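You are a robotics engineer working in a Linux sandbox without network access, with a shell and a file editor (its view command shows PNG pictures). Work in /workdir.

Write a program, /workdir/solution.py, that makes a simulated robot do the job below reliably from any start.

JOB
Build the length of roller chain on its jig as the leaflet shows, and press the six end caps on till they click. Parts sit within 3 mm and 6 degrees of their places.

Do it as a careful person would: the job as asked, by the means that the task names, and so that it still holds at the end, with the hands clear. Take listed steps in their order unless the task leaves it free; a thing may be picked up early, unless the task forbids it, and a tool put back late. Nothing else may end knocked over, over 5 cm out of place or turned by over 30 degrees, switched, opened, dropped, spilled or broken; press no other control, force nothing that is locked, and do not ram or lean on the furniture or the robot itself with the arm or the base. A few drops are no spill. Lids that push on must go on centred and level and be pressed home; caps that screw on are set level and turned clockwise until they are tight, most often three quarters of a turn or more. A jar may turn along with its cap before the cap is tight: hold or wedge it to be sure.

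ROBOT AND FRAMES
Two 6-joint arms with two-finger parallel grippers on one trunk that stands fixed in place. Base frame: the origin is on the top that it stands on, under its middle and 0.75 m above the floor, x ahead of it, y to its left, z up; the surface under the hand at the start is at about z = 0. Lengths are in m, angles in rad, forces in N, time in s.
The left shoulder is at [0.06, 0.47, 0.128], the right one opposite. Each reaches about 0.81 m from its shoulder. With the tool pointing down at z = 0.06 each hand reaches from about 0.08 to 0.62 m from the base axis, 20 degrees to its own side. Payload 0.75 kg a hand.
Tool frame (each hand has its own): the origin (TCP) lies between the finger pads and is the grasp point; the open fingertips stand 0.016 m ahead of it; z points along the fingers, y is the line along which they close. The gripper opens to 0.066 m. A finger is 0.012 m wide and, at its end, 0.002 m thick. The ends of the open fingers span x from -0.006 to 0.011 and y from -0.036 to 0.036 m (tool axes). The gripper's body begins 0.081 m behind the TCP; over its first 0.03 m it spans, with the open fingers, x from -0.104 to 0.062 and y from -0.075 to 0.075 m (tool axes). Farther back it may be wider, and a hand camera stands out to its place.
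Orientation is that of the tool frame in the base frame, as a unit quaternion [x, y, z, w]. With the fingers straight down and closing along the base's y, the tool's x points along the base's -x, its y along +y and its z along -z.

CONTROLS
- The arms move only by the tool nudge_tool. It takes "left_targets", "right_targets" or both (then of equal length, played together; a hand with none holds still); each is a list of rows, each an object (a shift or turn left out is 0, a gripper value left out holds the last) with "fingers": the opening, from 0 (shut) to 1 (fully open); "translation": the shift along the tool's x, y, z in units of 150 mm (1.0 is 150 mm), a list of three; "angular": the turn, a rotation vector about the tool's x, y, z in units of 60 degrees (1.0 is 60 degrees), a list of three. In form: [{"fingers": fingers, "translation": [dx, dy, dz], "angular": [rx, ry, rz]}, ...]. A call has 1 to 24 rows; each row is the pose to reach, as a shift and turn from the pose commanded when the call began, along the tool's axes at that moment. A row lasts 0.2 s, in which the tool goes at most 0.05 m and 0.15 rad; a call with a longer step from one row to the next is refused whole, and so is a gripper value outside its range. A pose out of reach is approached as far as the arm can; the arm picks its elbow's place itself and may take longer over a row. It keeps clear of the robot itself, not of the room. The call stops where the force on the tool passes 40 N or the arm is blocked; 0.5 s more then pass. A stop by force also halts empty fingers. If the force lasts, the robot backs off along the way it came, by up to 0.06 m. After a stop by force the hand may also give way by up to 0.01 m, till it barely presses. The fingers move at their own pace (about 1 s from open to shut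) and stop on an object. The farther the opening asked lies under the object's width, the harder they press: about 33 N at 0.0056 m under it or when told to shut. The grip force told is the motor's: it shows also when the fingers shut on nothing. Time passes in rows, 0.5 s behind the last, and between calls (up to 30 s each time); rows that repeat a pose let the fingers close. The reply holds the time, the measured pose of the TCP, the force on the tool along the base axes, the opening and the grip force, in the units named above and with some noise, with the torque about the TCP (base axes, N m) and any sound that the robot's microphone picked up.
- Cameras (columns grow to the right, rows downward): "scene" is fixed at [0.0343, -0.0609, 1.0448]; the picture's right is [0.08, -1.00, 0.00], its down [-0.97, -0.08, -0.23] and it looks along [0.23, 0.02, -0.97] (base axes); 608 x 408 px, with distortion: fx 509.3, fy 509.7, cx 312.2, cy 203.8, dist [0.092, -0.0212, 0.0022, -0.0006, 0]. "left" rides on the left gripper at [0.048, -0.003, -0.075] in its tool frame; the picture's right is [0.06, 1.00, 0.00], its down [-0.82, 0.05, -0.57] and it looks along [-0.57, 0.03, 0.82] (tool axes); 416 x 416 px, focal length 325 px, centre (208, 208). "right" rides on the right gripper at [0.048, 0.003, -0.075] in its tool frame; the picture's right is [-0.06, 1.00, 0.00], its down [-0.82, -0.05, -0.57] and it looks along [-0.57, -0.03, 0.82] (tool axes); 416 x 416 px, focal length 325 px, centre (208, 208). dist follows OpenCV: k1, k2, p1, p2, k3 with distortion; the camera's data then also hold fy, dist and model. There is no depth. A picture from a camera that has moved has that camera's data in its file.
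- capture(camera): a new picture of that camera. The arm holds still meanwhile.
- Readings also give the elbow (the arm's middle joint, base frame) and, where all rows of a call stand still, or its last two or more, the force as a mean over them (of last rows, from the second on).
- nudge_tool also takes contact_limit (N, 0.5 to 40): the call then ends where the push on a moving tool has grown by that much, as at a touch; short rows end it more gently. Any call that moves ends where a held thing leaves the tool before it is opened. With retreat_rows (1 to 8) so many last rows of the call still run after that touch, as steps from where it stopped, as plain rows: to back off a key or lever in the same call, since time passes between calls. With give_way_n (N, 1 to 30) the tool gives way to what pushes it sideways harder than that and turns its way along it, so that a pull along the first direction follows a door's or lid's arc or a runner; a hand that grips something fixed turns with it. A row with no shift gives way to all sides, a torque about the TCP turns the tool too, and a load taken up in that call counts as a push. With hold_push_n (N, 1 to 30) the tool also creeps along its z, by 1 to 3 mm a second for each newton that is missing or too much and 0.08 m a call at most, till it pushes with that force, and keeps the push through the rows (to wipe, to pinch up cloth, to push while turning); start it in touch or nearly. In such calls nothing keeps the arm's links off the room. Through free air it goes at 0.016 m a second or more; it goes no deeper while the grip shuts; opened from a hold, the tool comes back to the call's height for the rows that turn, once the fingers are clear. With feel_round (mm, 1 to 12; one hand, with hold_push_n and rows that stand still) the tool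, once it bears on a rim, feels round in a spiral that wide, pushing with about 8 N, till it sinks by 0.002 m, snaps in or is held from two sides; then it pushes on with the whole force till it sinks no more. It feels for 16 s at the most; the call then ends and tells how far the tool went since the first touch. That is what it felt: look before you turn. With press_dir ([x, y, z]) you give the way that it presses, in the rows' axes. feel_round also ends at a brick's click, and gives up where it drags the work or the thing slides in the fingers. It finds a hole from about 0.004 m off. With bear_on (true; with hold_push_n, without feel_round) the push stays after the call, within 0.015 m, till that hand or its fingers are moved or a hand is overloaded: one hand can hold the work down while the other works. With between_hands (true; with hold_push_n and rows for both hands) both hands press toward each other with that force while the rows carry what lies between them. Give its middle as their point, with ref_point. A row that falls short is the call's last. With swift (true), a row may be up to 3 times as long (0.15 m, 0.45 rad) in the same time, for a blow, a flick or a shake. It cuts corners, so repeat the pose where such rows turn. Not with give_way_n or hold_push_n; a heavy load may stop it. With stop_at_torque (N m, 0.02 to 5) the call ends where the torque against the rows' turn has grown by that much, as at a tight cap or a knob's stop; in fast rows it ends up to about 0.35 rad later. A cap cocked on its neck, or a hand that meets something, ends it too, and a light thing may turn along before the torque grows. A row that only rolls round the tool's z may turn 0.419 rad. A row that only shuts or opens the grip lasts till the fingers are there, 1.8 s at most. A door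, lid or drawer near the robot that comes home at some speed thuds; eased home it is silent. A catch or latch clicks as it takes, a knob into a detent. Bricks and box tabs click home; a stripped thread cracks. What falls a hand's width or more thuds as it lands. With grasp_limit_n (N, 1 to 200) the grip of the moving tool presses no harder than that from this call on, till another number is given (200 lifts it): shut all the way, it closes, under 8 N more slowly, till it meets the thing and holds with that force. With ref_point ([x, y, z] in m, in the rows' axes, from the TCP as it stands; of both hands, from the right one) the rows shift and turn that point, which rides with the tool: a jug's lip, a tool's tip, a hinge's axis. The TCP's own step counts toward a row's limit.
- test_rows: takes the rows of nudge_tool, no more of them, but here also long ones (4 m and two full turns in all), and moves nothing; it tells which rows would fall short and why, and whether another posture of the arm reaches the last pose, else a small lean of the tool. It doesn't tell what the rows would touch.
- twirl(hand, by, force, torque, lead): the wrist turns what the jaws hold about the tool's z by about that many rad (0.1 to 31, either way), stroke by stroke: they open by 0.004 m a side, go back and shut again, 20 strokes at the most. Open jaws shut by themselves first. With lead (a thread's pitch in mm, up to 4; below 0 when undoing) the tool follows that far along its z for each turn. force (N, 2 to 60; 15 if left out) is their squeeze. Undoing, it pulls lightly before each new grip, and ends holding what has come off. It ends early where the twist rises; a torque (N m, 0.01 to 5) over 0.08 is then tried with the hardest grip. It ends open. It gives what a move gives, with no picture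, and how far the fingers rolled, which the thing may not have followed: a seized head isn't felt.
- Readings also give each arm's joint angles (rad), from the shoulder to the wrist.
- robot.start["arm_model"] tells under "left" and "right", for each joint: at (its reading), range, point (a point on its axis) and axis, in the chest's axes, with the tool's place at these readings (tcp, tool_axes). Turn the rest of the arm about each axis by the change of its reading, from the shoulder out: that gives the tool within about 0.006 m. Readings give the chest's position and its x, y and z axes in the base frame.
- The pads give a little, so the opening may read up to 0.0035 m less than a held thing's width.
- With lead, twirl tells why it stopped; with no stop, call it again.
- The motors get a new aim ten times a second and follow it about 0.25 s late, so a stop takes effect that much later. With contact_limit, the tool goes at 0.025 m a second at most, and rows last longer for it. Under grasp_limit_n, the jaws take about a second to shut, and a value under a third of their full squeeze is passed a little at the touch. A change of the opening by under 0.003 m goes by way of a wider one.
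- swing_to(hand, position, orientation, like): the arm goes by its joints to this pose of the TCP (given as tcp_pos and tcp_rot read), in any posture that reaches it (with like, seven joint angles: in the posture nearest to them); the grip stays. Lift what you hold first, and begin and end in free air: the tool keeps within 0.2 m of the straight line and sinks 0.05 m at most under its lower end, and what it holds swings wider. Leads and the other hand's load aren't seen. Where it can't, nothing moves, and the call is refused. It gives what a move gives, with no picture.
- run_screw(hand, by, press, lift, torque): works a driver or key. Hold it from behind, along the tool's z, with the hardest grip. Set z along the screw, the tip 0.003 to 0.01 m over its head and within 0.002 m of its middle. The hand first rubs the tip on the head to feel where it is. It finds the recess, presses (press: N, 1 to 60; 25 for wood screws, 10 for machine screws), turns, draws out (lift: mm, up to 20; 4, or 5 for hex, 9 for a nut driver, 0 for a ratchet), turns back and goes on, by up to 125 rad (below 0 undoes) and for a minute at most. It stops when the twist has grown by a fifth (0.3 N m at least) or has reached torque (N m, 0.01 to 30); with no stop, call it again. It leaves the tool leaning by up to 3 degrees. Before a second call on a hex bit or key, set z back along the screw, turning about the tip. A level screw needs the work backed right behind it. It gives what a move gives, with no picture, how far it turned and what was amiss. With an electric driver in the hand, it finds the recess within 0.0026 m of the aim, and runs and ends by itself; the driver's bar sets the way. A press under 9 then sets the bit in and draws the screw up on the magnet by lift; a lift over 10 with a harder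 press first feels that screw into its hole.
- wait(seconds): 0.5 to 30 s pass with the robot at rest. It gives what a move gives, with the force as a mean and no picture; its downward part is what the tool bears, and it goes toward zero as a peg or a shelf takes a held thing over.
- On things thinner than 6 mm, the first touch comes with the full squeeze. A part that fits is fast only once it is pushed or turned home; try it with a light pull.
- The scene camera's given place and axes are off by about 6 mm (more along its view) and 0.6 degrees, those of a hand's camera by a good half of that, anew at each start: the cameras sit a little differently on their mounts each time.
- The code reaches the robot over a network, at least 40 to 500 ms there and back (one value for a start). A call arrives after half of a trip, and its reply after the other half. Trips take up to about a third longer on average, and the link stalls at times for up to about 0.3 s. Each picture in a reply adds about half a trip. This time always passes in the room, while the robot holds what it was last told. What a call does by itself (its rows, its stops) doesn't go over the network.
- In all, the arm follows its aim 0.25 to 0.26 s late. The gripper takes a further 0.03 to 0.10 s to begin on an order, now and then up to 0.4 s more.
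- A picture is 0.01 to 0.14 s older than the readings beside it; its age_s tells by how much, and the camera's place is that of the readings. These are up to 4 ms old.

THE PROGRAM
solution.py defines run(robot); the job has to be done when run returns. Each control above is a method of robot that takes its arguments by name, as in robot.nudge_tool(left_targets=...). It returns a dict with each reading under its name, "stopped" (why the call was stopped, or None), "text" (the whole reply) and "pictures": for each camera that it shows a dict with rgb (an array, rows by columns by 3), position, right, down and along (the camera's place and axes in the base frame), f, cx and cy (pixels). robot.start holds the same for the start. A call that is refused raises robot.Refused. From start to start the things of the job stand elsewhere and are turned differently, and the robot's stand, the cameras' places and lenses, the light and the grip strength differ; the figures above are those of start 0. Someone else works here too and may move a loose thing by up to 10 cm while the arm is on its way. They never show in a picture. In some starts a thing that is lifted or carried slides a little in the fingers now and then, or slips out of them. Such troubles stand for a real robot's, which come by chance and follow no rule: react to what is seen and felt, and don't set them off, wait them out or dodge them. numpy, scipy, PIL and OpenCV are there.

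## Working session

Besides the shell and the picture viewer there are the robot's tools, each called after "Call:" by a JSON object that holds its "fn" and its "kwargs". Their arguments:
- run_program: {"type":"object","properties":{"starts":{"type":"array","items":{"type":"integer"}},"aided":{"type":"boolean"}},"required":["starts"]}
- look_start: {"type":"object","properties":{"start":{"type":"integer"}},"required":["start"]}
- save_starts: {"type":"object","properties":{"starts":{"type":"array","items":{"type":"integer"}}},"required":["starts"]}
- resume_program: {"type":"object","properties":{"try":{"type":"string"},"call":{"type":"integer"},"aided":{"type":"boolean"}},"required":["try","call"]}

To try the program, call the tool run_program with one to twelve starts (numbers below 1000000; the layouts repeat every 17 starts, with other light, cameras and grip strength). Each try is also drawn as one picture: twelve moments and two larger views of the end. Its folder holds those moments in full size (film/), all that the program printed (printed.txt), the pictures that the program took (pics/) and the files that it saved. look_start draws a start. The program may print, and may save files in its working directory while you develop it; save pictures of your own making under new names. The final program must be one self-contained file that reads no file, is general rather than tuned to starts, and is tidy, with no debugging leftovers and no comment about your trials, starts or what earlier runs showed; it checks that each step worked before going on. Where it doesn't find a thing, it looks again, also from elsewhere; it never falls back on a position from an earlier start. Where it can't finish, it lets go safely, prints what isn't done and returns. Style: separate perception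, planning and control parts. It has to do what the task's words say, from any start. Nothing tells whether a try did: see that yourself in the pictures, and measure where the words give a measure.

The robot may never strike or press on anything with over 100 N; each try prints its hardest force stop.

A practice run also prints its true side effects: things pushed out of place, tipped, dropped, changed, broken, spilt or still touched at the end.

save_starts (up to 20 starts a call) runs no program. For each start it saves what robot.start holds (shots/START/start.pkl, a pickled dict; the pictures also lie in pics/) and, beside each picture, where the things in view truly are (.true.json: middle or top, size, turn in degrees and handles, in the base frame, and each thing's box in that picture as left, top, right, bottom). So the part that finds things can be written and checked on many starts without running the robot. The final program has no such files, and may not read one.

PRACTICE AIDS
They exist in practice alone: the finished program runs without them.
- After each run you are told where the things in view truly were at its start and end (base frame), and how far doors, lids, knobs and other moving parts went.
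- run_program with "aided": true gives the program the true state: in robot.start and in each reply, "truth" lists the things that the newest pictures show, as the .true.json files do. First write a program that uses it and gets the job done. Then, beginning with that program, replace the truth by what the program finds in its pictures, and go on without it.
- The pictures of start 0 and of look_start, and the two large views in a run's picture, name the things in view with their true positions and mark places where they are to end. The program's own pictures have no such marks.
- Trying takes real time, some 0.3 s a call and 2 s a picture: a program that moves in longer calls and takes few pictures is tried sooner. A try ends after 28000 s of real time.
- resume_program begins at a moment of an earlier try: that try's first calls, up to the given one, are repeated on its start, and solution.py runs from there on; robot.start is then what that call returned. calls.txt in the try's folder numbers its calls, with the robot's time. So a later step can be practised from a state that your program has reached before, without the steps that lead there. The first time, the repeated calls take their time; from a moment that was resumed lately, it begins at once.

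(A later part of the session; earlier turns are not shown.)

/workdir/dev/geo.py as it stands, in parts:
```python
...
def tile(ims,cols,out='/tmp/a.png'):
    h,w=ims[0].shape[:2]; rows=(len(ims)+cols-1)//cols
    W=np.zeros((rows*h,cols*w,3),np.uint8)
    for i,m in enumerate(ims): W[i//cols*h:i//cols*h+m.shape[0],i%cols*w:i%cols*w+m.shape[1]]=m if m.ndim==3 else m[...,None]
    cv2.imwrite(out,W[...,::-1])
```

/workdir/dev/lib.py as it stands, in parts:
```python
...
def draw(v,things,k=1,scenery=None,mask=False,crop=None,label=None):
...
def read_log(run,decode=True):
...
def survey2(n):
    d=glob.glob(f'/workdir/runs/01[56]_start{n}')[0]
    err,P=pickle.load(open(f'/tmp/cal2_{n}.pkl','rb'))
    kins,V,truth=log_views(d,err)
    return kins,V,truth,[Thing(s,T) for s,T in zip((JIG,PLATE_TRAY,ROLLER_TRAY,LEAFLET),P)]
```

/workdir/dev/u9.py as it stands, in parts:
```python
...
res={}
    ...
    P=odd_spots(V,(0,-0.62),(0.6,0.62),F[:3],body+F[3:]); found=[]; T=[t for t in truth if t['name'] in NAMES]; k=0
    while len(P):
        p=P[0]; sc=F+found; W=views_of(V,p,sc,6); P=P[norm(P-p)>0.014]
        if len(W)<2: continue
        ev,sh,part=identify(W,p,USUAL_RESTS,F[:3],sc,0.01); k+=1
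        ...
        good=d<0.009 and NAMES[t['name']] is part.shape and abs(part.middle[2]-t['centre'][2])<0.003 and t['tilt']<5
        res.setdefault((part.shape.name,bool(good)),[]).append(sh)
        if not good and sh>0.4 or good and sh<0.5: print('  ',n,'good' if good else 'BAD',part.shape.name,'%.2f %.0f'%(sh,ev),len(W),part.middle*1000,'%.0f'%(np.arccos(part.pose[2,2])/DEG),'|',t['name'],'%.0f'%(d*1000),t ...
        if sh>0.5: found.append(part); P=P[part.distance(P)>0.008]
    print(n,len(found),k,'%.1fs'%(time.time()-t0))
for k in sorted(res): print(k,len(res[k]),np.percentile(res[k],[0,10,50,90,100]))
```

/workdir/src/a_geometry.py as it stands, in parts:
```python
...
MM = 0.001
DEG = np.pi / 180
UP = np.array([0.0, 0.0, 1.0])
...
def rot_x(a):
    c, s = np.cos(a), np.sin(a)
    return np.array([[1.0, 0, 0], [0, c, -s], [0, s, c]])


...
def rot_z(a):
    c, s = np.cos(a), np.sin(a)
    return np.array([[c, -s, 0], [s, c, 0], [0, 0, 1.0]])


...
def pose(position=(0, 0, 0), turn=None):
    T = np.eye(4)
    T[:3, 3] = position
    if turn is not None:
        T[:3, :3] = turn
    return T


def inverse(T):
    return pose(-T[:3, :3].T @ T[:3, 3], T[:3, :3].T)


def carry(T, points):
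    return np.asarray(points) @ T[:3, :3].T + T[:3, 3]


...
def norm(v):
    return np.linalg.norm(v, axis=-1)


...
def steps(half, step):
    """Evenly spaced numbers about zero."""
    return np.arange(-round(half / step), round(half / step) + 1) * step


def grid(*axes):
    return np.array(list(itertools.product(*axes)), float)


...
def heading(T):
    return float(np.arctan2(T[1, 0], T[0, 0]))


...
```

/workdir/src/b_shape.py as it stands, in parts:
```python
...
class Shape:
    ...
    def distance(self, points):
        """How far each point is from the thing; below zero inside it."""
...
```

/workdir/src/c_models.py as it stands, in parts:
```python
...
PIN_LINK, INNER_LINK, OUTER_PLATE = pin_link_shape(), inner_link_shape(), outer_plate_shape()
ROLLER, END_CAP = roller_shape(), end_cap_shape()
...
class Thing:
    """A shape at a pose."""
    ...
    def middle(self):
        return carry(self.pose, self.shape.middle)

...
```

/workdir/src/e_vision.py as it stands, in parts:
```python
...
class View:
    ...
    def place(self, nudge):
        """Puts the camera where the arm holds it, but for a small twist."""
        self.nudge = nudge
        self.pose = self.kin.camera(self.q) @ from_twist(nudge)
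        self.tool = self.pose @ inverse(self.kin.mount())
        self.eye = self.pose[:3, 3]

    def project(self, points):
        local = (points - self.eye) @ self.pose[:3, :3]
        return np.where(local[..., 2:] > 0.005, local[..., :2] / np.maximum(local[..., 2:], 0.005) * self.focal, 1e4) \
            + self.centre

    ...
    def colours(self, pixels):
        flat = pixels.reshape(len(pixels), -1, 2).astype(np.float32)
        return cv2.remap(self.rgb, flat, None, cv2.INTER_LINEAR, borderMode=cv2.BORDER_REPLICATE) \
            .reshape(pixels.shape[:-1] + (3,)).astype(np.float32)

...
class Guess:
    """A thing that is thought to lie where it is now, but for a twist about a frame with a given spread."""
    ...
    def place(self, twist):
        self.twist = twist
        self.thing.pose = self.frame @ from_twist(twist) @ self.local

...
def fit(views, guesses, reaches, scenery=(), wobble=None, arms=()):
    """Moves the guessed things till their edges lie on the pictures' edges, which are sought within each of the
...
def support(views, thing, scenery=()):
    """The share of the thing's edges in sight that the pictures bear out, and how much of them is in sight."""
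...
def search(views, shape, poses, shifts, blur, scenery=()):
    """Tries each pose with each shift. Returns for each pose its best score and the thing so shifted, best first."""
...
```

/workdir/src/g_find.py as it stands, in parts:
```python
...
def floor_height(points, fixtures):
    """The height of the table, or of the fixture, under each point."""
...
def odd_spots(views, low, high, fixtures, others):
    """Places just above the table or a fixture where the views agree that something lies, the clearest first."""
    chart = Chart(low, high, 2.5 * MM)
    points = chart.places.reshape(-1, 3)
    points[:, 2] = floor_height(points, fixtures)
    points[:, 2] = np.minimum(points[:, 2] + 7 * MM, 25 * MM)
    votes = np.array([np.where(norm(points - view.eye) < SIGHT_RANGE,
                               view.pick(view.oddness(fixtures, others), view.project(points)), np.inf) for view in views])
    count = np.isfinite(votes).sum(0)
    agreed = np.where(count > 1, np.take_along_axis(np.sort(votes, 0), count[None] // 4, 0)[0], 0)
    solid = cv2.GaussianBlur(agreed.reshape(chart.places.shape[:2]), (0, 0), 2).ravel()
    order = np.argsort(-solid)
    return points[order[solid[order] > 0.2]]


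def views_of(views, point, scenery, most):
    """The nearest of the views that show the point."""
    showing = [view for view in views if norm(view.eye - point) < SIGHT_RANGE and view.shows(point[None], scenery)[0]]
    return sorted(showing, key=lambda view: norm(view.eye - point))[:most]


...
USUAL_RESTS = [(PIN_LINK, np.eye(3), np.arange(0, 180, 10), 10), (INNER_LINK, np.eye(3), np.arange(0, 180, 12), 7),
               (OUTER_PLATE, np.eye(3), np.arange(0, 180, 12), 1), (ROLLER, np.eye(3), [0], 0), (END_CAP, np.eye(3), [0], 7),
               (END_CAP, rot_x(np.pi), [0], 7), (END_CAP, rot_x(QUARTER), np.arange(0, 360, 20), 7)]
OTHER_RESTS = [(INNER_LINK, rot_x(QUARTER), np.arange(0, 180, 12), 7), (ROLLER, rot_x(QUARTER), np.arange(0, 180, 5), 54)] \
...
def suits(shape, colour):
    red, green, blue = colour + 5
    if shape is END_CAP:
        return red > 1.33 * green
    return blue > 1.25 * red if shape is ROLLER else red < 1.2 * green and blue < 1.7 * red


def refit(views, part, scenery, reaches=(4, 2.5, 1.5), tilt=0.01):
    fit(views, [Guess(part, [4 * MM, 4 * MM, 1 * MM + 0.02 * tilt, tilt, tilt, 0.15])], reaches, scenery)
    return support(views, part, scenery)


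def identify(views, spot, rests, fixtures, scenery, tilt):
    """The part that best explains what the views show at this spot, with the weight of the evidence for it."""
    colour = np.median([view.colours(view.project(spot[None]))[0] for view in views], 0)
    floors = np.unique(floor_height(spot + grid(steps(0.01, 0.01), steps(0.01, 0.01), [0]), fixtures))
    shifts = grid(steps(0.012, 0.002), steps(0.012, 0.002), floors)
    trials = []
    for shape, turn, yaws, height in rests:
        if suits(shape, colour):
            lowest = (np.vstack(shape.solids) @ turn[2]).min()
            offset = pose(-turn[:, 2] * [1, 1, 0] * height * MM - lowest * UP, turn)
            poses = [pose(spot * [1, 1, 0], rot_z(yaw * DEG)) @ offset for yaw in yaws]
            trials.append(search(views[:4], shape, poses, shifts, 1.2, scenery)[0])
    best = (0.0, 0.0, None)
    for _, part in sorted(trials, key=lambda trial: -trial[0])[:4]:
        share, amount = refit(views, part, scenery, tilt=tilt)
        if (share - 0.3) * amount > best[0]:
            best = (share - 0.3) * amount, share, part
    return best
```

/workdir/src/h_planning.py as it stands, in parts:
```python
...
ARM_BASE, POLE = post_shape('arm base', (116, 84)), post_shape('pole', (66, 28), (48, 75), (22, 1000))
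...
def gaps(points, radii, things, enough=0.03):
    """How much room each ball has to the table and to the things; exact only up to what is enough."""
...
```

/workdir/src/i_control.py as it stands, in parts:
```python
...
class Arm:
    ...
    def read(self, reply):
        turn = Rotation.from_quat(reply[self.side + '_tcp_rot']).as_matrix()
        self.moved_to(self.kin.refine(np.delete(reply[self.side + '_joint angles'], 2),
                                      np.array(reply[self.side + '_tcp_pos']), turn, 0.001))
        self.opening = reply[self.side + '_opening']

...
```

```bash
cd /workdir; python - <<'E'
s=open('src/g_find.py').read()
s=s.replace('''    order = np.argsort(-solid)
    return points[order[solid[order] > 0.2]]
''','''    points, solid, spots = points[solid > 0.2], solid[solid > 0.2], []
    left = solid.copy()
    while left.any():
        peak = spot = points[left.argmax()]
        for _ in range(3):
            spot = points[(norm(points - spot) < 0.022) & (left > 0.6 * left.max())].mean(0)
        spots.append(np.r_[spot[:2], peak[2]])
        left[np.minimum(norm(points - peak), norm(points - spot)) < 0.018] = 0
    return spots
''')
i=s.index("def identify")
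s=s[:i]+'''def sunk(part, things):
    """Whether the part reaches into the table or into one of the things."""
    return gaps(carry(part.pose, part.shape.balls[:, :3]), np.zeros(1), things).min() < -2.5 * MM


def identify(views, spot, rests, fixtures, scenery, tilt):
    """The part that best explains what the views show at this spot, with the weight of the evidence for it."""
    colour = np.median([view.colours(view.project(spot[None]))[0] for view in views], 0)
    floors = np.unique(floor_height(spot + grid(steps(0.008, 0.008), steps(0.008, 0.008), [0]), fixtures))
    shifts = grid(steps(0.012, 0.002), steps(0.012, 0.002), [0])
    trials = []
    for (shape, turn, yaws, height), floor in itertools.product(rests, floors):
        if suits(shape, colour):
            lowest = (np.vstack(shape.solids) @ turn[2]).min()
            offset = pose(-turn[:, 2] * [1, 1, 0] * height * MM + (floor - lowest) * UP, turn)
            poses = [pose(spot * [1, 1, 0], rot_z(yaw * DEG)) @ offset for yaw in yaws]
            trials.append(search(views[:4], shape, poses, shifts, 1.2, scenery)[0])
    best = (0.0, 0.0, None)
    for score, part in sorted(trials, key=lambda trial: -trial[0])[:4]:
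        if score > 0.12:
            share, amount = refit(views, part, scenery, tilt=tilt)
            if (share - 0.3) * amount > best[0] and not sunk(part, scenery):
                best = (share - 0.3) * amount, share, part
                part.score = score
    return best
'''
open('src/g_find.py','w').write(s)
s=open('dev/u9.py').read()
s=s.replace('''    while len(P):
        p=P[0]; sc=F+found; W=views_of(V,p,sc,6); P=P[norm(P-p)>0.014]
''','''    for p in P:
        if any(f.distance(p[None])[0]<0.008 for f in found): continue
        sc=F+found; W=views_of(V,p,sc,6)
''').replace("; P=P[part.distance(P)>0.008]","").replace("append(sh)","append((sh,ev,part.score))").replace("np.percentile(res[k],[0,10,50,90,100])","*np.percentile(res[k],[0,10,50,90,100],axis=0).T")
open('dev/u9.py','w').write(s)
E
cd dev; (python u9.py 102 104 105 106 109 110 111 > /tmp/o1 &  python u9.py 112 113 114 115 116 117 118 > /tmp/o2; wait); cat /tmp/o1 /tmp/o2
```

```text
   102 BAD end cap 0.84 111 5 [ 239.43 -409.11   23.86] 0 | end cap 49 0
   102 BAD end cap 0.85 123 5 [ 222.64 -346.6    23.93] 0 | end cap 49 0
   102 BAD end cap 0.89 135 5 [ 256.33 -472.06   24.15] 0 | conveyor roller 53 0
   102 BAD end cap 0.89 137 5 [ 210.87 -484.21   24.22] 0 | end cap 66 0
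   102 BAD outer plate 0.96 5 5 [ 346.75 -480.4     0.85] 0 | conveyor roller 43 0
   102 BAD outer plate 0.41 7 5 [167.26  87.61   0.42] 0 | outer plate 47 0
   102 BAD outer plate 0.93 23 4 [ 377.47 -472.69    0.71] 0 | conveyor roller 33 0
   102 BAD outer plate 0.94 6 5 [ 342.04 -482.      0.33] 0 | conveyor roller 43 0
102 22 51 41.3s
   104 BAD end cap 0.88 79 3 [ 246.07 -463.38   23.97] 0 | end cap 48 0
   104 BAD end cap 0.86 128 5 [ 266.55 -402.13   24.26] 0 | end cap 49 0
104 19 59 28.9s
   105 BAD end cap 0.85 128 5 [ 227.06 -477.79   25.16] 0 | end cap 66 0
   105 BAD end cap 0.79 122 6 [ 255.05 -342.87   24.2 ] 0 | end cap 43 0
   105 BAD end cap 0.85 142 6 [ 273.38 -471.17   25.03] 0 | conveyor roller 59 0
   105 BAD end cap 0.86 143 6 [ 264.05 -407.14   24.71] 0 | end cap 42 0
   105 BAD outer plate 0.88 13 3 [ 390.08 -487.19    1.1 ] 0 | conveyor roller 34 0
   105 BAD outer plate 0.44 12 4 [430.42 114.73   0.42] 0 | pin link 7 0
   105 BAD outer plate 0.55 4 3 [ 389.06 -322.56    1.26] 0 | conveyor roller 16 0
105 22 59 44.9s
   106 BAD end cap 0.86 76 3 [ 203.18 -130.76   24.5 ] 0 | end cap 47 0
   106 BAD end cap 0.83 61 3 [ 186.16 -193.64   24.17] 0 | end cap 47 0
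   106 BAD end cap 0.88 52 2 [ 169.31 -256.39   23.75] 0 | end cap 47 0
106 20 40 28.1s
   109 BAD end cap 0.80 129 6 [ 168.42 -349.56   23.9 ] 0 | end cap 62 0
   109 BAD end cap 0.82 93 4 [ 220.57 -221.23   23.8 ] 0 | end cap 46 0
   109 BAD end cap 0.81 138 6 [ 217.93 -286.19   23.84] 0 | end cap 45 0
   109 BAD end cap 0.80 136 6 [ 215.42 -351.4    23.83] 0 | conveyor roller 58 0
109 19 37 20.1s
   110 BAD end cap 0.87 105 4 [ 140.29 -239.38   24.14] 0 | conveyor roller 57 0
   110 BAD end cap 0.87 103 4 [ 164.16 -111.24   23.99] 0 | end cap 46 0
   110 BAD end cap 0.85 77 3 [ 152.35 -175.42   23.84] 0 | end cap 46 0
   110 BAD end cap 0.85 76 3 [  94.16 -230.84   24.26] 0 | end cap 64 0
   110 BAD outer plate 0.48 58 5 [214.83 493.1   25.41] 0 | outer plate 1 16
   110 BAD outer plate 0.66 8 5 [ 281.7  -202.67    0.93] 0 | conveyor roller 17 0
   110 good pin link 0.38 19 4 [192.15 262.75  71.55] 1 | pin link 5 0
110 19 48 41.6s
   111 BAD end cap 0.88 161 6 [ 229.73 -206.79   24.31] 0 | end cap 49 0
   111 BAD end cap 0.84 123 5 [ 233.39 -337.1    24.45] 0 | end cap 50 0
   111 BAD end cap 0.83 134 6 [ 231.43 -272.     24.44] 0 | end cap 50 0
   111 BAD outer plate 0.43 13 3 [ 364.82 -300.69   15.78] 0 | conveyor roller 36 0
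   111 good pin link 0.35 6 3 [349.85 -12.87  72.13] 0 | pin link 3 0
   111 BAD outer plate 0.40 14 4 [200.82 427.63  15.69] 0 | outer plate 34 0
111 20 43 25.7s
('end cap', False) 24 [0.79 0.81 0.85 0.88 0.89] [ 51.52  76.3  122.82 140.42 161.23] [0.69 0.7  0.74 0.76 0.78]
('end cap', True) 17 [0.8  0.81 0.84 0.87 0.88] [ 53.71  64.11  95.12 139.51 143.81] [0.64 0.69 0.73 0.76 0.76]
('inner link', False) 4 [0.33 0.33 0.34 0.36 0.37] [ 4.46  5.68 12.42 24.82 28.46] [0.24 0.25 0.28 0.32 0.33]
('inner link', True) 13 [0.72 0.74 0.81 0.86 0.87] [126.79 141.93 200.16 241.95 257.85] [0.49 0.56 0.64 0.7  0.73]
('outer plate', False) 20 [0.3  0.31 0.4  0.93 0.96] [ 0.02  1.06  6.02 15.11 57.55] [0.17 0.21 0.24 0.35 0.44]
('outer plate', True) 20 [0.67 0.72 0.77 0.81 0.83] [ 46.16  65.84 130.78 158.77 167.23] [0.4  0.4  0.48 0.56 0.58]
('pin link', False) 2 [0.31 0.31 0.32 0.33 0.34] [1.25 1.65 3.24 4.84 5.24] [0.25 0.25 0.25 0.25 0.25]
('pin link', True) 21 [0.35 0.64 0.7  0.77 0.78] [  6.44  74.72 122.34 188.33 215.02] [0.24 0.48 0.53 0.57 0.63]
('roller', True) 42 [0.66 0.76 0.82 0.87 0.9 ] [ 89.2  137.03 185.67 212.39 236.21] [0.58 0.62 0.7  0.74 0.76]
   112 BAD end cap 0.84 99 4 [ 204.86 -238.74   24.91] 0 | end cap 43 0
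   112 BAD end cap 0.84 97 4 [ 208.56 -303.78   25.05] 0 | end cap 43 0
   112 BAD end cap 0.90 97 4 [ 201.05 -174.1    24.67] 0 | end cap 43 0
   112 BAD outer plate 0.94 1 2 [ 342.68 -307.44    1.1 ] 0 | conveyor roller 19 0
   112 good inner link 0.34 9 4 [197.92  20.42   7.29] 0 | inner link 8 0
   112 BAD outer plate 0.46 3 4 [ 269.65 -332.96    1.04] 0 | conveyor roller 34 0
   112 BAD outer plate 0.92 3 2 [ 340.96 -311.45    1.45] 0 | conveyor roller 21 0
   112 BAD outer plate 0.97 7 2 [ 334.11 -159.32    1.08] 0 | conveyor roller 17 0
   112 BAD outer plate 0.96 8 2 [ 340.16 -240.91    1.11] 0 | conveyor roller 20 0
   112 good inner link 0.38 9 2 [113.46 305.22   7.29] 0 | inner link 4 0
112 26 39 31.6s
   113 BAD end cap 0.79 131 6 [ 252.17 -366.61   24.34] 0 | end cap 46 0
   113 BAD outer plate 0.42 20 5 [219.43 332.08  17.22] 0 | outer plate 18 0
   113 BAD outer plate 0.78 7 2 [ 388.   -243.64   17.1 ] 0 | conveyor roller 13 0
   113 BAD outer plate 0.43 21 3 [218.91 363.85  23.83] 0 | outer plate 14 0
113 19 45 34.5s
   114 BAD end cap 0.81 115 5 [ 252.68 -363.38   23.72] 0 | end cap 47 0
   114 BAD end cap 0.85 126 5 [ 260.66 -427.83   23.77] 0 | conveyor roller 54 0
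   114 BAD end cap 0.82 96 4 [ 235.66 -507.26    7.93] 0 | conveyor roller 116 0
   114 BAD end cap 0.84 120 5 [ 244.52 -298.7    23.94] 0 | end cap 47 0
   114 BAD outer plate 0.57 18 5 [ 300.69 -258.08    1.1 ] 0 | conveyor roller 35 0
   114 good inner link 0.37 6 2 [113.14 253.54   6.64] 0 | inner link 7 0
   114 BAD outer plate 0.90 4 2 [ 382.44 -291.9     0.91] 0 | conveyor roller 24 0
   114 good inner link 0.39 33 6 [301.87  79.7    7.34] 0 | inner link 6 0
   114 BAD outer plate 0.74 7 6 [ 308.2  -258.05    1.03] 0 | conveyor roller 36 0
114 24 58 44.8s
   115 BAD end cap 0.85 78 3 [ 224.28 -410.84   23.97] 0 | conveyor roller 49 0
   115 BAD end cap 0.81 103 5 [ 243.95 -348.67   23.85] 0 | conveyor roller 51 0
   115 BAD end cap 0.83 139 6 [ 263.57 -286.67   23.6 ] 0 | end cap 51 0
   115 BAD end cap 0.84 66 3 [ 179.45 -396.75   23.94] 0 | end cap 62 0
   115 BAD outer plate 0.79 3 2 [ 392.32 -333.81    1.  ] 0 | conveyor roller 26 0
   115 BAD outer plate 0.62 3 3 [ 328.53 -475.98    1.05] 0 | conveyor roller 28 0
115 22 60 34.5s
   116 good pin link 0.49 92 6 [381.94 128.52  72.76] 0 | pin link 1 0
   116 BAD end cap 0.81 110 5 [ 260.83 -220.04   23.88] 0 | end cap 46 0
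   116 BAD end cap 0.79 133 6 [ 265.96 -284.65   24.32] 0 | end cap 45 0
   116 BAD outer plate 0.49 11 2 [ 394.11 -241.18   16.06] 0 | conveyor roller 36 0
   116 BAD outer plate 0.97 8 3 [ 394.78 -179.17    1.04] 0 | conveyor roller 36 0
116 20 56 28.3s
   117 BAD end cap 0.80 114 5 [ 212.31 -374.84   23.98] 0 | conveyor roller 57 0
   117 BAD end cap 0.80 125 6 [ 167.17 -362.     24.16] 0 | end cap 64 0
   117 BAD end cap 0.82 140 6 [ 230.06 -312.36   23.94] 0 | end cap 45 0
   117 BAD end cap 0.83 119 5 [ 247.99 -249.79   23.91] 0 | end cap 44 0
   117 BAD outer plate 0.41 7 4 [ 230.48 -418.38    1.65] 0 | conveyor roller 45 0
   117 BAD outer plate 0.44 10 4 [312.45 -15.41   1.37] 0 | inner link 3 0
117 20 36 26.0s
   118 BAD end cap 0.86 51 2 [ 252.41 -406.02   24.03] 0 | conveyor roller 48 0
   118 BAD end cap 0.86 124 5 [ 277.58 -465.95   24.14] 0 | conveyor roller 48 0
   118 BAD outer plate 0.48 12 3 [184.48 352.92   2.23] 0 | inner link 10 0
118 23 40 29.6s
('end cap', False) 20 [0.79 0.8  0.83 0.86 0.9 ] [ 51.18  76.5  114.14 133.56 140.07] [0.67 0.67 0.73 0.75 0.78]
('end cap', True) 22 [0.76 0.79 0.82 0.86 0.92] [ 58.01  73.87 111.59 134.75 143.2 ] [0.68 0.69 0.73 0.76 0.79]
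('inner link', False) 5 [0.3  0.3  0.3  0.37 0.38] [ 0.03  0.22  0.98 28.82 32.35] [0.21 0.22 0.31 0.33 0.34]
('inner link', True) 23 [0.34 0.38 0.77 0.87 0.89] [  5.87  13.69 142.08 244.88 260.39] [0.22 0.23 0.58 0.71 0.76]
('outer plate', False) 24 [0.33 0.36 0.48 0.95 0.97] [ 0.64  3.01  6.94 16.14 21.41] [0.13 0.16 0.25 0.43 0.63]
('outer plate', True) 20 [0.58 0.58 0.71 0.8  0.84] [ 68.26  72.44 106.92 149.32 164.3 ] [0.38 0.39 0.47 0.53 0.62]
('pin link', False) 3 [0.35 0.35 0.35 0.38 0.39] [ 7.4   7.86  9.67 10.11 10.22] [0.27 0.27 0.29 0.3  0.3 ]
('pin link', True) 21 [0.49 0.55 0.67 0.72 0.74] [ 53.99  89.62 131.   177.55 203.37] [0.35 0.44 0.52 0.57 0.58]
('roller', True) 42 [0.67 0.74 0.81 0.86 0.88] [ 89.08 114.81 183.01 227.99 233.88] [0.59 0.62 0.67 0.74 0.76]
```

```bash
cd /workdir/dev; cat > u10.py <<'E'
from lib import *
body=[Thing(POLE,pose())]+[Thing(ARM_BASE,pose([0.06,y,0])) for y in(0.47,-0.47)]
ims=[]
for n,xy,sh,yaw in [(112,(0.192,0.026),INNER_LINK,85),(112,(0.115,0.301),INNER_LINK,-22),(114,(0.307,0.082),INNER_LINK,159),(111,(0.35,-0.01),PIN_LINK,-9),(116,(0.383,0.129),PIN_LINK,78)]:
    kins,V,truth,F=survey2(n); V=V[:30]
    P=odd_spots(V,np.array(xy)-0.05,np.array(xy)+0.05,F[:3],body+F[3:]); p=min(P,key=lambda p:norm(p[:2]-xy))
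    W=views_of(V,p,F,6); c=Thing(sh,pose([*xy,0],rot_z(yaw*DEG))); r=refit(W,c,F)
    print(n,(p[:2]-xy)*1000,len(W),r,c.pose[:3,3]*1000,'%.1f'%(heading(c.pose)/DEG),['%.2f'%support([v],c,F)[0] for v in W])
    ims+=([draw(v,[c],3,F,crop=(p,200)) for v in W]+[np.zeros((200,200,3),np.uint8)]*6)[:6]
tile(ims,6)
E
python u10.py
```

```text
112 [-1.28 -3.26] 4 (np.float64(0.6227749347332191), np.float64(273.2)) [190.59  25.74  -1.93] 87.3 ['0.64', '0.38', '0.65', '0.71']
112 [ 0.   -0.51] 2 (np.float64(0.8642562138208979), np.float64(170.60000000000002)) [112.56 299.99   0.84] -21.4 ['0.91', '0.83']
114 [ 0.71 -0.53] 5 (np.float64(0.7513001635005758), np.float64(364.9)) [304.26  82.7   -0.83] 158.9 ['0.85', '0.79', '0.74', '0.70', '0.64']
111 [2.61 0.85] 5 (np.float64(0.3772845675252108), np.float64(311.40000000000003)) [351.19  -9.05  -1.6 ] -11.9 ['0.28', '0.47', '0.32', '0.36', '0.42']
116 [-0.87 -0.7 ] 6 (np.float64(0.48686788147738036), np.float64(493.90000000000003)) [382.07 128.51   0.27] 78.4 ['0.52', '0.51', '0.48', '0.47', '0.52', '0.45']
```

View /tmp/a.png

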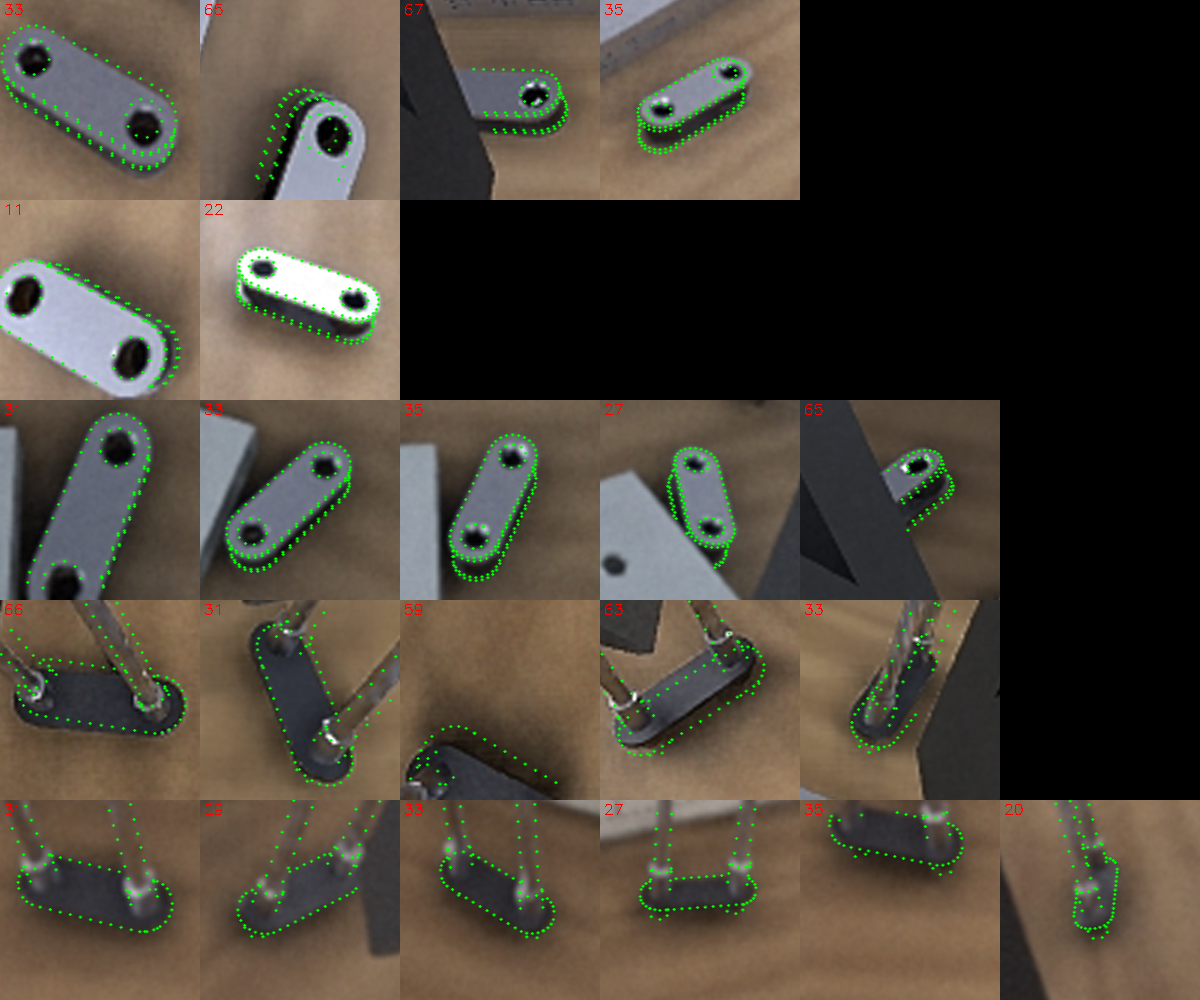

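```bash
cd /workdir/dev; cat > u11.py <<'E'
from lib import *
for n in (111,112):
    kins,V,truth,F=survey2(n)
    print(n,*[np.round(k.errors*1000).astype(int) for k in kins.values()],sep='\n')
    L=read_log(f'016_start{n}',False)
    for v in V:
        s,a=support([v],F[0],F)
        if a<60: continue
        fit([v],[Guess(t,np.zeros(6)) for t in F[:3]],(6,4,2,1.5),F,np.array([0.005]*3+[0.02]*3))
        a0=v.project(F[0].middle); nd=v.nudge; s2=support([v],F[0],F)[0]; v.place(np.zeros(6))
        print(v.n,v.kin.side[0],'%.2f %.2f'%(s,s2),np.round(nd*1000,1),'px',np.round(a0-v.project(F[0].middle),1),'q',v.q,L[v.n][2]['pictures'][v.kin.side].get('age_s'))
E
python u11.py | cut -c1-150 | head -60
```

```text
111
[ 3  2 -5  2  1  0 -7  6  0 14  6 40  0  3 -1 -6 -5  2]
[ -4  -2  -2   3  -3  -2 -11   1  -4  59 -13  12   0  -3   1   4   3  -3]
18 l 0.71 0.72 [ 0.2  0.9 -1.8  1.7  1.2  1.1] px [-0.1 -0.1] q [ 0.    0.12  1.5   0.15  1.52 -1.58] 0.102
20 l 0.72 0.72 [-0.3 -0.   0.   0.1  1.3  1.5] px [-0.1  0. ] q [ 0.05 -0.16  1.84  0.13  1.52 -1.92] 0.082
22 l 0.74 0.74 [ 0.2 -0.2 -0.1 -0.2  0.2 -0.3] px [-0.2  0. ] q [ 0.01 -0.93  2.34  0.14  1.71 -1.55] 0.084
33 l 0.85 0.84 [ 1.2  0.2 -0.2  0.6 -3.6  0. ] px [-0.1  0.1] q [ 1.41  0.44  1.04 -0.15  1.7   1.77] 0.112
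35 l 0.65 0.63 [-1.2  0.  -0.4  0.6  2.8 -0.1] px [0.1 0.1] q [ 1.66 -0.23  1.9  -0.11  1.39  0.89] 0.086
57 r 0.84 0.83 [-0.6 -1.1  0.6 -3.1  1.4 -0.5] px [-0. -0.] q [ 1.41 -0.28  1.96  0.09  1.53  1.02] 0.085
66 r 0.80 0.81 [ 0.5 -0.  -0.2 -0.9 -1.7 -0.2] px [-0.  -0.2] q [1.1  0.65 0.67 0.04 1.72 2.68] 0.085
68 r 0.79 0.79 [-1.1 -0.1 -0.  -0.7  3.6 -0.6] px [-0.2 -0. ] q [1.27 0.12 1.54 0.31 1.33 2.01] 0.096
71 l 0.84 0.85 [ 0.2  1.1 -0.5  2.8 -0.8  0.1] px [ 0.1 -0.1] q [ 0.94  0.29  1.28  0.1   1.5  -1.07] 0.105
73 l 0.87 0.87 [ 0.7 -1.9 -0.3 -6.9 -2.3 -0.6] px [ 0. -0.] q [ 1.27  0.31  1.31 -0.33  1.28 -2.26] 0.092
76 l 0.78 0.80 [ 0.4  0.1  0.6 -0.6 -0.5  1.3] px [-0.3 -0.4] q [ 1.18  0.48  0.81 -0.01  1.98 -0.04] 0.102
79 l 0.87 0.89 [ 0.2  0.3 -0.4  1.2 -1.3  0.7] px [0.1 0.2] q [1.05 0.31 1.29 0.31 1.3  2.14] 0.086
81 l 0.73 0.77 [-1.7 -0.2 -0.5 -2.1  5.3 -1.8] px [ 0.1 -0.4] q [ 1.44  0.27  1.3  -0.13  1.5   1.  ] 0.109
83 l 0.85 0.86 [-0.3  1.3 -0.7  2.7  0.3  0.3] px [ 0.2 -0.2] q [ 0.93 -0.07  1.59  0.06  1.52 -0.68] 0.095
85 l 0.80 0.81 [-0.5  0.5 -0.5  1.5  1.   0.5] px [0.2 0.1] q [ 1.18 -0.31  2.01 -0.01  1.09 -0.05] 0.091
87 l 0.86 0.91 [ 1.6  0.5 -0.7 -0.1 -4.  -0.5] px [-0.5 -0.5] q [ 1.09  0.51  0.91 -0.15  1.69 -1.72] 0.105
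89 l 0.89 0.90 [ 0.4 -1.2  0.2 -3.2 -0.6  0. ] px [-0.2  0.2] q [ 1.25  0.43  0.97 -0.19  1.39 -2.73] 0.087
94 r 0.89 0.89 [ 0.4  0.8 -0.2  1.8 -1.5 -1.4] px [ 0.1 -0.3] q [ 1.11  0.49  0.97 -0.2   1.75 -1.3 ] 0.109
96 r 0.94 0.93 [-1.  -0.1  0.6 -0.3  2.6  2.3] px [ 0.  -0.1] q [ 0.88 -0.15  1.87  0.18  1.19 -0.79] 0.082
98 r 0.83 0.88 [ 1.2 -0.5 -0.6 -2.1 -2.  -0.6] px [-0.5 -0.1] q [ 1.28  0.34  1.1  -0.37  1.47 -2.29] 0.085
101 r 0.67 0.73 [-0.9 -1.6 -0.1 -6.8  1.7  0.5] px [ 0.3 -0.5] q [ 1.47  0.53  0.9  -0.19  1.72  1.42] 0.098
103 r 0.83 0.84 [-0.6 -0.3 -0.3 -1.5  2.6 -0.2] px [-0.2 -0.1] q [1.02 0.55 0.91 0.34 1.76 1.45] 0.112
105 r 0.83 0.82 [ 0.5  0.5  0.1  1.6 -0.6  2.7] px [-0.5  0. ] q [1.24 0.57 0.69 0.   2.03 0.45] 0.101
107 r 0.92 0.92 [-0.2  0.8 -0.4  3.1  0.8  0.8] px [-0.1  0.2] q [ 1.16 -0.    1.67 -0.06  1.37 -0.04] 0.105
109 r 0.93 0.93 [ 0.  -1.   1.1 -2.5 -0.5  1.1] px [ 0.1 -0.1] q [ 0.72  0.13  1.54  0.28  1.4  -1.32] 0.082
111 r 0.91 0.91 [-0.2  1.1 -0.1  2.   0.9 -0.5] px [-0.1 -0.4] q [ 1.14  0.37  1.01 -0.13  1.9  -0.48] 0.09
112
[-3  2 -2 -4  5  4 -1  5  6 10  7 -9  1  0  0 -6 -8  0]
[ -2   1  -4  10  -3  -2  11  -6  -6 -49  26   2   0   0   1  -2  10   3]
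18 l 0.69 0.70 [-0.   1.9 -2.6  3.1  2.8  3.4] px [-0.2 -0.1] q [ 0.    0.12  1.5   0.15  1.52 -1.58] 0.13
20 l 0.81 0.81 [-1.  -0.  -0.1  0.3  2.4  1.8] px [0.  0.1] q [ 0.06 -0.15  1.83  0.13  1.52 -1.92] 0.117
22 l 0.80 0.82 [ 0.9  0.7 -1.3  1.2 -1.9 -1.6] px [-0.2 -0.1] q [ 0.   -0.93  2.34  0.14  1.71 -1.54] 0.114
24 l 0.94 0.94 [-1.3  3.2  0.5 11.1  3.   2.9] px [-0.2 -0.3] q [ 0.76 -0.06  1.73  0.12  1.54 -2.01] 0.122
33 l 0.83 0.86 [ 1.3  1.1 -0.2  2.5 -3.2  0.3] px [-0.4 -0.3] q [ 1.4   0.43  1.06 -0.15  1.69  1.77] 0.109
35 l 0.74 0.83 [-0.6  0.5 -0.4  0.3  1.3 -0.1] px [-0.  -0.4] q [ 1.67 -0.23  1.9  -0.12  1.38  0.91] 0.11
44 r 0.35 0.71 [ 0.5 -2.   0.9  1.2 -7.1 -5.4] px [2.4 3.3] q [-1.14 -0.98  2.36  0.14  1.82 -1.9 ] 0.127
57 r 0.85 0.83 [-1.  -0.7 -0.2 -0.9  2.5  0.4] px [-0.3  0. ] q [ 1.42 -0.28  1.96  0.08  1.53  1.03] 0.123
65 r 0.93 0.94 [ 0.2 -0.9 -0.2 -2.7  0.1 -1.2] px [-0.1  0.2] q [0.97 0.31 1.28 0.29 1.38 2.11] 0.119
67 r 0.77 0.85 [-0.6 -0.4  0.1 -2.5  2.   1.2] px [-0.1 -0.6] q [1.49 0.17 1.44 0.1  1.54 1.48] 0.12
71 l 0.91 0.91 [ 0.9 -0.5 -0.  -1.9 -3.  -0.4] px [-0. -0.] q [ 1.29  0.49  1.01 -0.4   1.67 -1.49] 0.119
74 l 0.92 0.93 [ 0.  -0.1 -0.1 -0.3 -0.4 -0.1] px [0.1 0. ] q [1.15 0.43 1.07 0.05 1.51 2.72] 0.114
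77 l 0.91 0.91 [-0.3  0.2  0.2  0.7  0.3 -0.4] px [ 0.2 -0. ] q [ 1.13  0.27  1.15 -0.01  1.85 -0.04] 0.116
79 l 0.92 0.92 [ 0.8 -1.5 -0.3 -5.4 -3.  -0.6] px [ 0.1 -0. ] q [0.98 0.41 1.12 0.34 1.81 1.03] 0.115
82 l 0.94 0.94 [ 0.4  0.4  0.2  0.9 -0.9 -0.7] px [-0.1 -0.2] q [ 0.84  0.35  1.19  0.12  1.59 -1.5 ] 0.109
84 l 0.91 0.92 [ 0.6 -0.3  0.3  0.1 -2.3 -0.4] px [0.1 0.2] q [ 1.19  0.1   1.43 -0.17  1.23 -2.71] 0.116
86 l 0.93 0.93 [ 0.1  0.2  0.1  0.  -0.7 -0.8] px [ 0.1 -0.3] q [ 1.09  0.38  1.13 -0.11  1.71 -0.89] 0.101
88 l 0.93 0.94 [ 0.4  0.3  0.1  0.  -1.2 -0.5] px [ 0.  -0.3] q [ 0.89 -0.11  1.78  0.08  1.36 -0.69] 0.105
91 l 0.90 0.90 [-0.7 -0.1  0.1 -0.9  1.9  0.5] px [ 0.1 -0.2] q [1.03 0.37 1.05 0.38 1.61 1.86] 0.105
94 r 0.92 0.94 [-0.1  0.1 -0.1 -0.6  0.4 -0.2] px [-0.  -0.3] q [ 0.96  0.3   1.26  0.1   1.52 -1.01] 0.109
96 r 0.86 0.87 [ 0.5  0.7 -0.1  1.6 -1.   0.4] px [-0.2 -0.1] q [ 1.36  0.31  1.27 -0.03  1.45  0.58] 0.125
99 r 0.93 0.93 [-0.9 -0.9  0.1 -2.8  1.6 -0.2] px [ 0.4 -0.1] q [ 1.29  0.53  0.79 -0.27  1.55 -2.28] 0.103
103 r 0.91 0.92 [-0.7  0.4 -0.2  0.8  2.3 -0.7] px [ 0.  -0.2] q [1.12 0.63 0.77 0.34 1.44 2.31] 0.128
106 r 0.86 0.86 [ 0.1  0.3 -0.2  1.3  0.5  1.7] px [-0.3  0.1] q [ 1.19 -0.27  1.99  0.04  1.06  0.02] 0.118
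108 r 0.90 0.90 [-0.4  0.3  0.   0.6  1.1  1.5] px [-0.1 -0.1] q [ 0.84 -0.19  1.76  0.29  1.29 -0.75] 0.125
110 r 0.89 0.92 [-0.1  0.7  0.   0.9  0.7  0.2] px [-0.2 -0.5] q [1.19 0.57 0.83 0.04 1.86 0.01] 0.12
112 r 0.80 0.87 [ 2.1  0.7 -0.6  0.5 -5.9 -1.3] px [-0.2 -0.5] q [ 1.43  0.49  0.98 -0.07  1.6   1.04] 0.098
114 r 0.81 0.79 [-0.3  1.4 -0.3  3.4  0.3  2.2] px [0.  0.1] q [ 1.65 -0.27  1.83 -0.24  1.33  0.91] 0.106
```

```bash
cd /workdir; python - <<'E'
s=open('src/g_find.py').read()
i=s.index("def refit"); j=s.index("def sunk")
s=s[:i]+'''def refit(views, part, scenery, tilt=0.01):
    """Fits a part that is known within a few millimetres. Returns the weight of the evidence for it."""
    scenery = [thing for thing in scenery if thing is not part and thing.distance(part.middle[None])[0] < 0.15]
    about = pose(part.middle)
    poses = [about @ pose(turn=rot_z(yaw)) @ inverse(about) @ part.pose for yaw in steps(6, 3) * DEG]
    part.pose = search(views, part.shape, poses, grid(steps(0.003, 0.001), steps(0.003, 0.001), [0]), 0.8, scenery)[0][1].pose
    reaches = (2.5, 1.5, 1.5) if tilt < 0.05 else (4, 3, 2.5, 2, 1.5)
    fit(views, [Guess(part, [2 * MM, 2 * MM, 0.7 * MM + 0.02 * tilt, tilt, tilt, 0.1])], reaches, scenery)
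    share, amount = support(views, part, scenery)
    part.share = share
    return (share - 0.4) * amount


'''+s[j:]
i=s.index("    trials = []")
s=s[:i]+'''    scenery = [thing for thing in scenery if thing.distance(spot[None])[0] < 0.15]
    trials = []
    for (shape, turn, yaws, height), floor in itertools.product(rests, floors):
        if suits(shape, colour):
            lowest = (np.vstack(shape.solids) @ turn[2]).min()
            offset = pose(-turn[:, 2] * [1, 1, 0] * height * MM + (floor - lowest) * UP, turn)
            poses = [pose(spot * [1, 1, 0], rot_z(yaw * DEG)) @ offset for yaw in yaws]
            trials.append(search(views[:4], shape, poses, shifts, 1.6, scenery)[0])
    best = (0.0, None)
    for score, part in sorted(trials, key=lambda trial: -trial[0])[:4]:
        if score > 0.15:
            evidence = refit(views, part, scenery, tilt)
            if evidence > best[0] and not sunk(part, scenery):
                best = evidence, part
                part.score = score
    return best
'''
open('src/g_find.py','w').write(s)
E
cd dev; cat > u9.py <<'E'
from lib import *
NAMES={'pin link':PIN_LINK,'inner link':INNER_LINK,'outer plate':OUTER_PLATE,'conveyor roller':ROLLER,'end cap':END_CAP}
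body=[Thing(POLE,pose())]+[Thing(ARM_BASE,pose([0.06,y,0])) for y in(0.47,-0.47)]
res={}
for n in map(int,sys.argv[1:]):
    kins,V,truth,F=survey2(n); V=V[:30]; t0=time.time()
    found=[]; T=[t for t in truth if t['name'] in NAMES]; k=[]
    for rests,tilt in ((USUAL_RESTS,0.01),(OTHER_RESTS,0.15)):
      P=odd_spots(V,(0,-0.62),(0.6,0.62),F[:3],body+F[3:]+found); k.append(0)
      for p in P[:40 if tilt<0.1 else 8]:
        if len(found)==20: break
        if any(f.distance(p[None])[0]<0.008 for f in found): continue
        sc=F+found; W=views_of(V,p,sc,6)
        if len(W)<2: continue
        ev,part=identify(W,p,rests,F[:3],sc,tilt); k[-1]+=1
        if part is None: continue
        d,t=min(((norm(part.middle[:2]-t['centre'][:2]),t) for t in T),key=lambda e:e[0]); sh=part.share
        good=part.shape is END_CAP and sh>0.7 or d<0.009 and NAMES[t['name']] is part.shape and abs(part.middle[2]-t['centre'][2])<0.003 and abs(t['tilt']-np.arccos(abs(part.pose[2,2]))/DEG)<4
        res.setdefault((part.shape.name,bool(good)),[]).append((sh,ev,part.score))
        if not good and ev>15 or good and ev<35: print('  ',n,'good' if good else 'BAD',part.shape.name,'%.2f %.0f'%(sh,ev),len(W),part.middle*1000,'%.0f'%(np.arccos(part.pose[2,2])/DEG),'|',t['name'],'%.0f'%(d*1000),t['tilt'])
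        if ev>25 and sh>0.47: found.append(part)
    print(n,[sum(f.shape is s for f in found) for s in NAMES.values()],k,'%.1fs'%(time.time()-t0))
for k in sorted(res): print(k,len(res[k]),*np.percentile(res[k],[0,10,50,100],axis=0).T)
E
(python u9.py 102 104 105 106 109 110 111 > /tmp/o1 &  python u9.py 112 113 114 115 116 117 118 > /tmp/o2; wait); cat /tmp/o1 /tmp/o2
```

```text
   102 good inner link 0.47 27 5 [218.44  81.92   8.22] 91 | inner link 3 90
   102 BAD outer plate 0.48 21 4 [211.93 541.14   5.06] 47 | outer plate 282 0
   102 BAD outer plate 0.49 22 4 [241.69 540.88   5.79] 46 | outer plate 291 0
102 [3, 1, 3, 6, 6] [29, 8] 58.8s
   104 BAD pin link 0.59 75 4 [503.76 122.27   4.81] 93 | pin link 2 92
104 [3, 2, 3, 6, 5] [27, 3] 21.7s
105 [3, 2, 3, 6, 6] [21, 0] 15.0s
106 [3, 2, 3, 6, 6] [20, 0] 15.8s
109 [3, 2, 3, 6, 5] [25, 8] 25.1s
   110 BAD outer plate 0.50 31 5 [214.86 493.19  25.06] 1 | outer plate 1 16
   110 BAD outer plate 0.55 38 4 [ 177.47 -542.41    5.11] 49 | conveyor roller 292 0
110 [2, 2, 4, 6, 6] [25, 1] 20.8s
111 [3, 2, 3, 6, 6] [21, 0] 13.7s
('end cap', True) 40 [0.78 0.81 0.85 0.89] [ 43.23  61.53  90.31 132.03] [0.6  0.64 0.68 0.71]
('inner link', True) 14 [0.47 0.72 0.8  0.87] [ 26.96 100.06 148.37 209.13] [0.35 0.48 0.59 0.66]
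('outer plate', False) 7 [0.4  0.45 0.5  0.92] [ 0.07  0.65 20.78 37.78] [0.18 0.19 0.19 0.3 ]
('outer plate', True) 20 [0.68 0.72 0.77 0.83] [ 39.18  50.94 102.17 135.31] [0.35 0.36 0.43 0.49]
('pin link', False) 1 [0.59 0.59 0.59 0.59] [75.06 75.06 75.06 75.06] [0.39 0.39 0.39 0.39]
('pin link', True) 19 [0.64 0.65 0.7  0.78] [ 57.46  72.91  93.79 166.32] [0.43 0.45 0.48 0.58]
('roller', True) 42 [0.66 0.76 0.83 0.89] [ 68.68  97.4  147.38 194.27] [0.53 0.58 0.64 0.71]
112 [3, 2, 3, 6, 6] [20, 0] 19.1s
113 [2, 2, 2, 6, 6] [29, 5] 51.3s
114 [3, 2, 3, 6, 6] [20, 0] 20.8s
115 [3, 2, 3, 6, 6] [20, 0] 14.7s
116 [3, 2, 3, 6, 6] [23, 0] 15.0s
117 [3, 2, 3, 6, 6] [20, 0] 17.9s
118 [3, 2, 3, 6, 6] [20, 0] 14.6s
('end cap', True) 42 [0.76 0.79 0.82 0.92] [ 41.99  60.97  90.84 116.33] [0.6  0.62 0.67 0.73]
('inner link', True) 14 [0.64 0.73 0.81 0.9 ] [ 78.92  90.64 130.82 209.85] [0.43 0.5  0.6  0.7 ]
('outer plate', False) 4 [0.41 0.42 0.47 0.97] [0.99 2.42 6.86 9.84] [0.23 0.23 0.27 0.34]
('outer plate', True) 20 [0.58 0.58 0.71 0.84] [ 45.03  54.3   78.68 129.81] [0.34 0.37 0.42 0.53]
('pin link', True) 20 [0.49 0.55 0.67 0.74] [ 42.77  54.25  95.14 145.24] [0.37 0.42 0.47 0.53]
('roller', True) 42 [0.68 0.74 0.81 0.88] [ 72.7   88.87 145.1  191.37] [0.55 0.57 0.62 0.71]
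```

```bash
cd /workdir/dev; cat > u10.py <<'E'
from lib import *
ims=[]
for n,T,sh,tilt in [(102,pose([0.2184,0.0819,0.008],rot_z(-0.05))@pose(turn=rot_x(np.pi/2))@pose([0,0,-0.007]),INNER_LINK,0.15),(113,pose([0.217,0.35,0.024],rot_z(np.pi/2)),OUTER_PLATE,0.01),(110,pose([0.2149,0.493,0.024],rot_z(np.pi/2)),OUTER_PLATE,0.15)]:
    kins,V,truth,F=survey2(n)
    c=Thing(sh,T); p=c.middle
    W=views_of(V,p,F,6); r=refit(W,c,F,tilt)
    print(n,len(W),r,c.share,c.pose[:3,3]*1000,'%.1f'%(heading(c.pose)/DEG),np.arccos(c.pose[2,2])/DEG,['%.2f'%support([v],c,F)[0] for v in W])
    ims+=([draw(v,[c],4,F,crop=(p,260)) for v in W]+[np.zeros((260,260,3),np.uint8)]*6)[:6]
    if n==102: ims+=([draw(v,[],4,F,crop=(p,260)) for v in W]+[np.zeros((260,260,3),np.uint8)]*6)[:6]
print([t for t in truth if t['tilt']>5])
tile(ims,6)
E
python u10.py
```

```text
102 5 22.501339538225494 0.4559456477827586 [218.97  89.37   9.06] -4.7 92.99732774548828 ['0.39', '0.35', '0.51', '0.54', '0.55']
113 5 54.40778594914556 0.6345163187463171 [219.27 352.95  23.37] 89.5 0.20994705830196211 ['0.82', '0.70', '0.58', '0.53', '0.42']
110 5 52.38303904489886 0.563696997015309 [215.22 493.41  23.11] 92.2 16.197452220073355 ['0.59', '0.74', '0.55', '0.39', '0.55']
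[{'name': 'outer plate', 'centre': [0.216, 0.493, 0.025], 'size': [0.047, 0.016, 0.002], 'yaw': -88.0, 'tilt': 16, 'foot_top_z': [0.021, 0.028]}, {'name': 'pin link', 'centre': [0.231, 0.48, 0.031], 'size': [0.048, 0.016, 0.145], 'yaw': -83.0, 'tilt': 74, 'foot_top_z': [0.002, 0.059]}]
```

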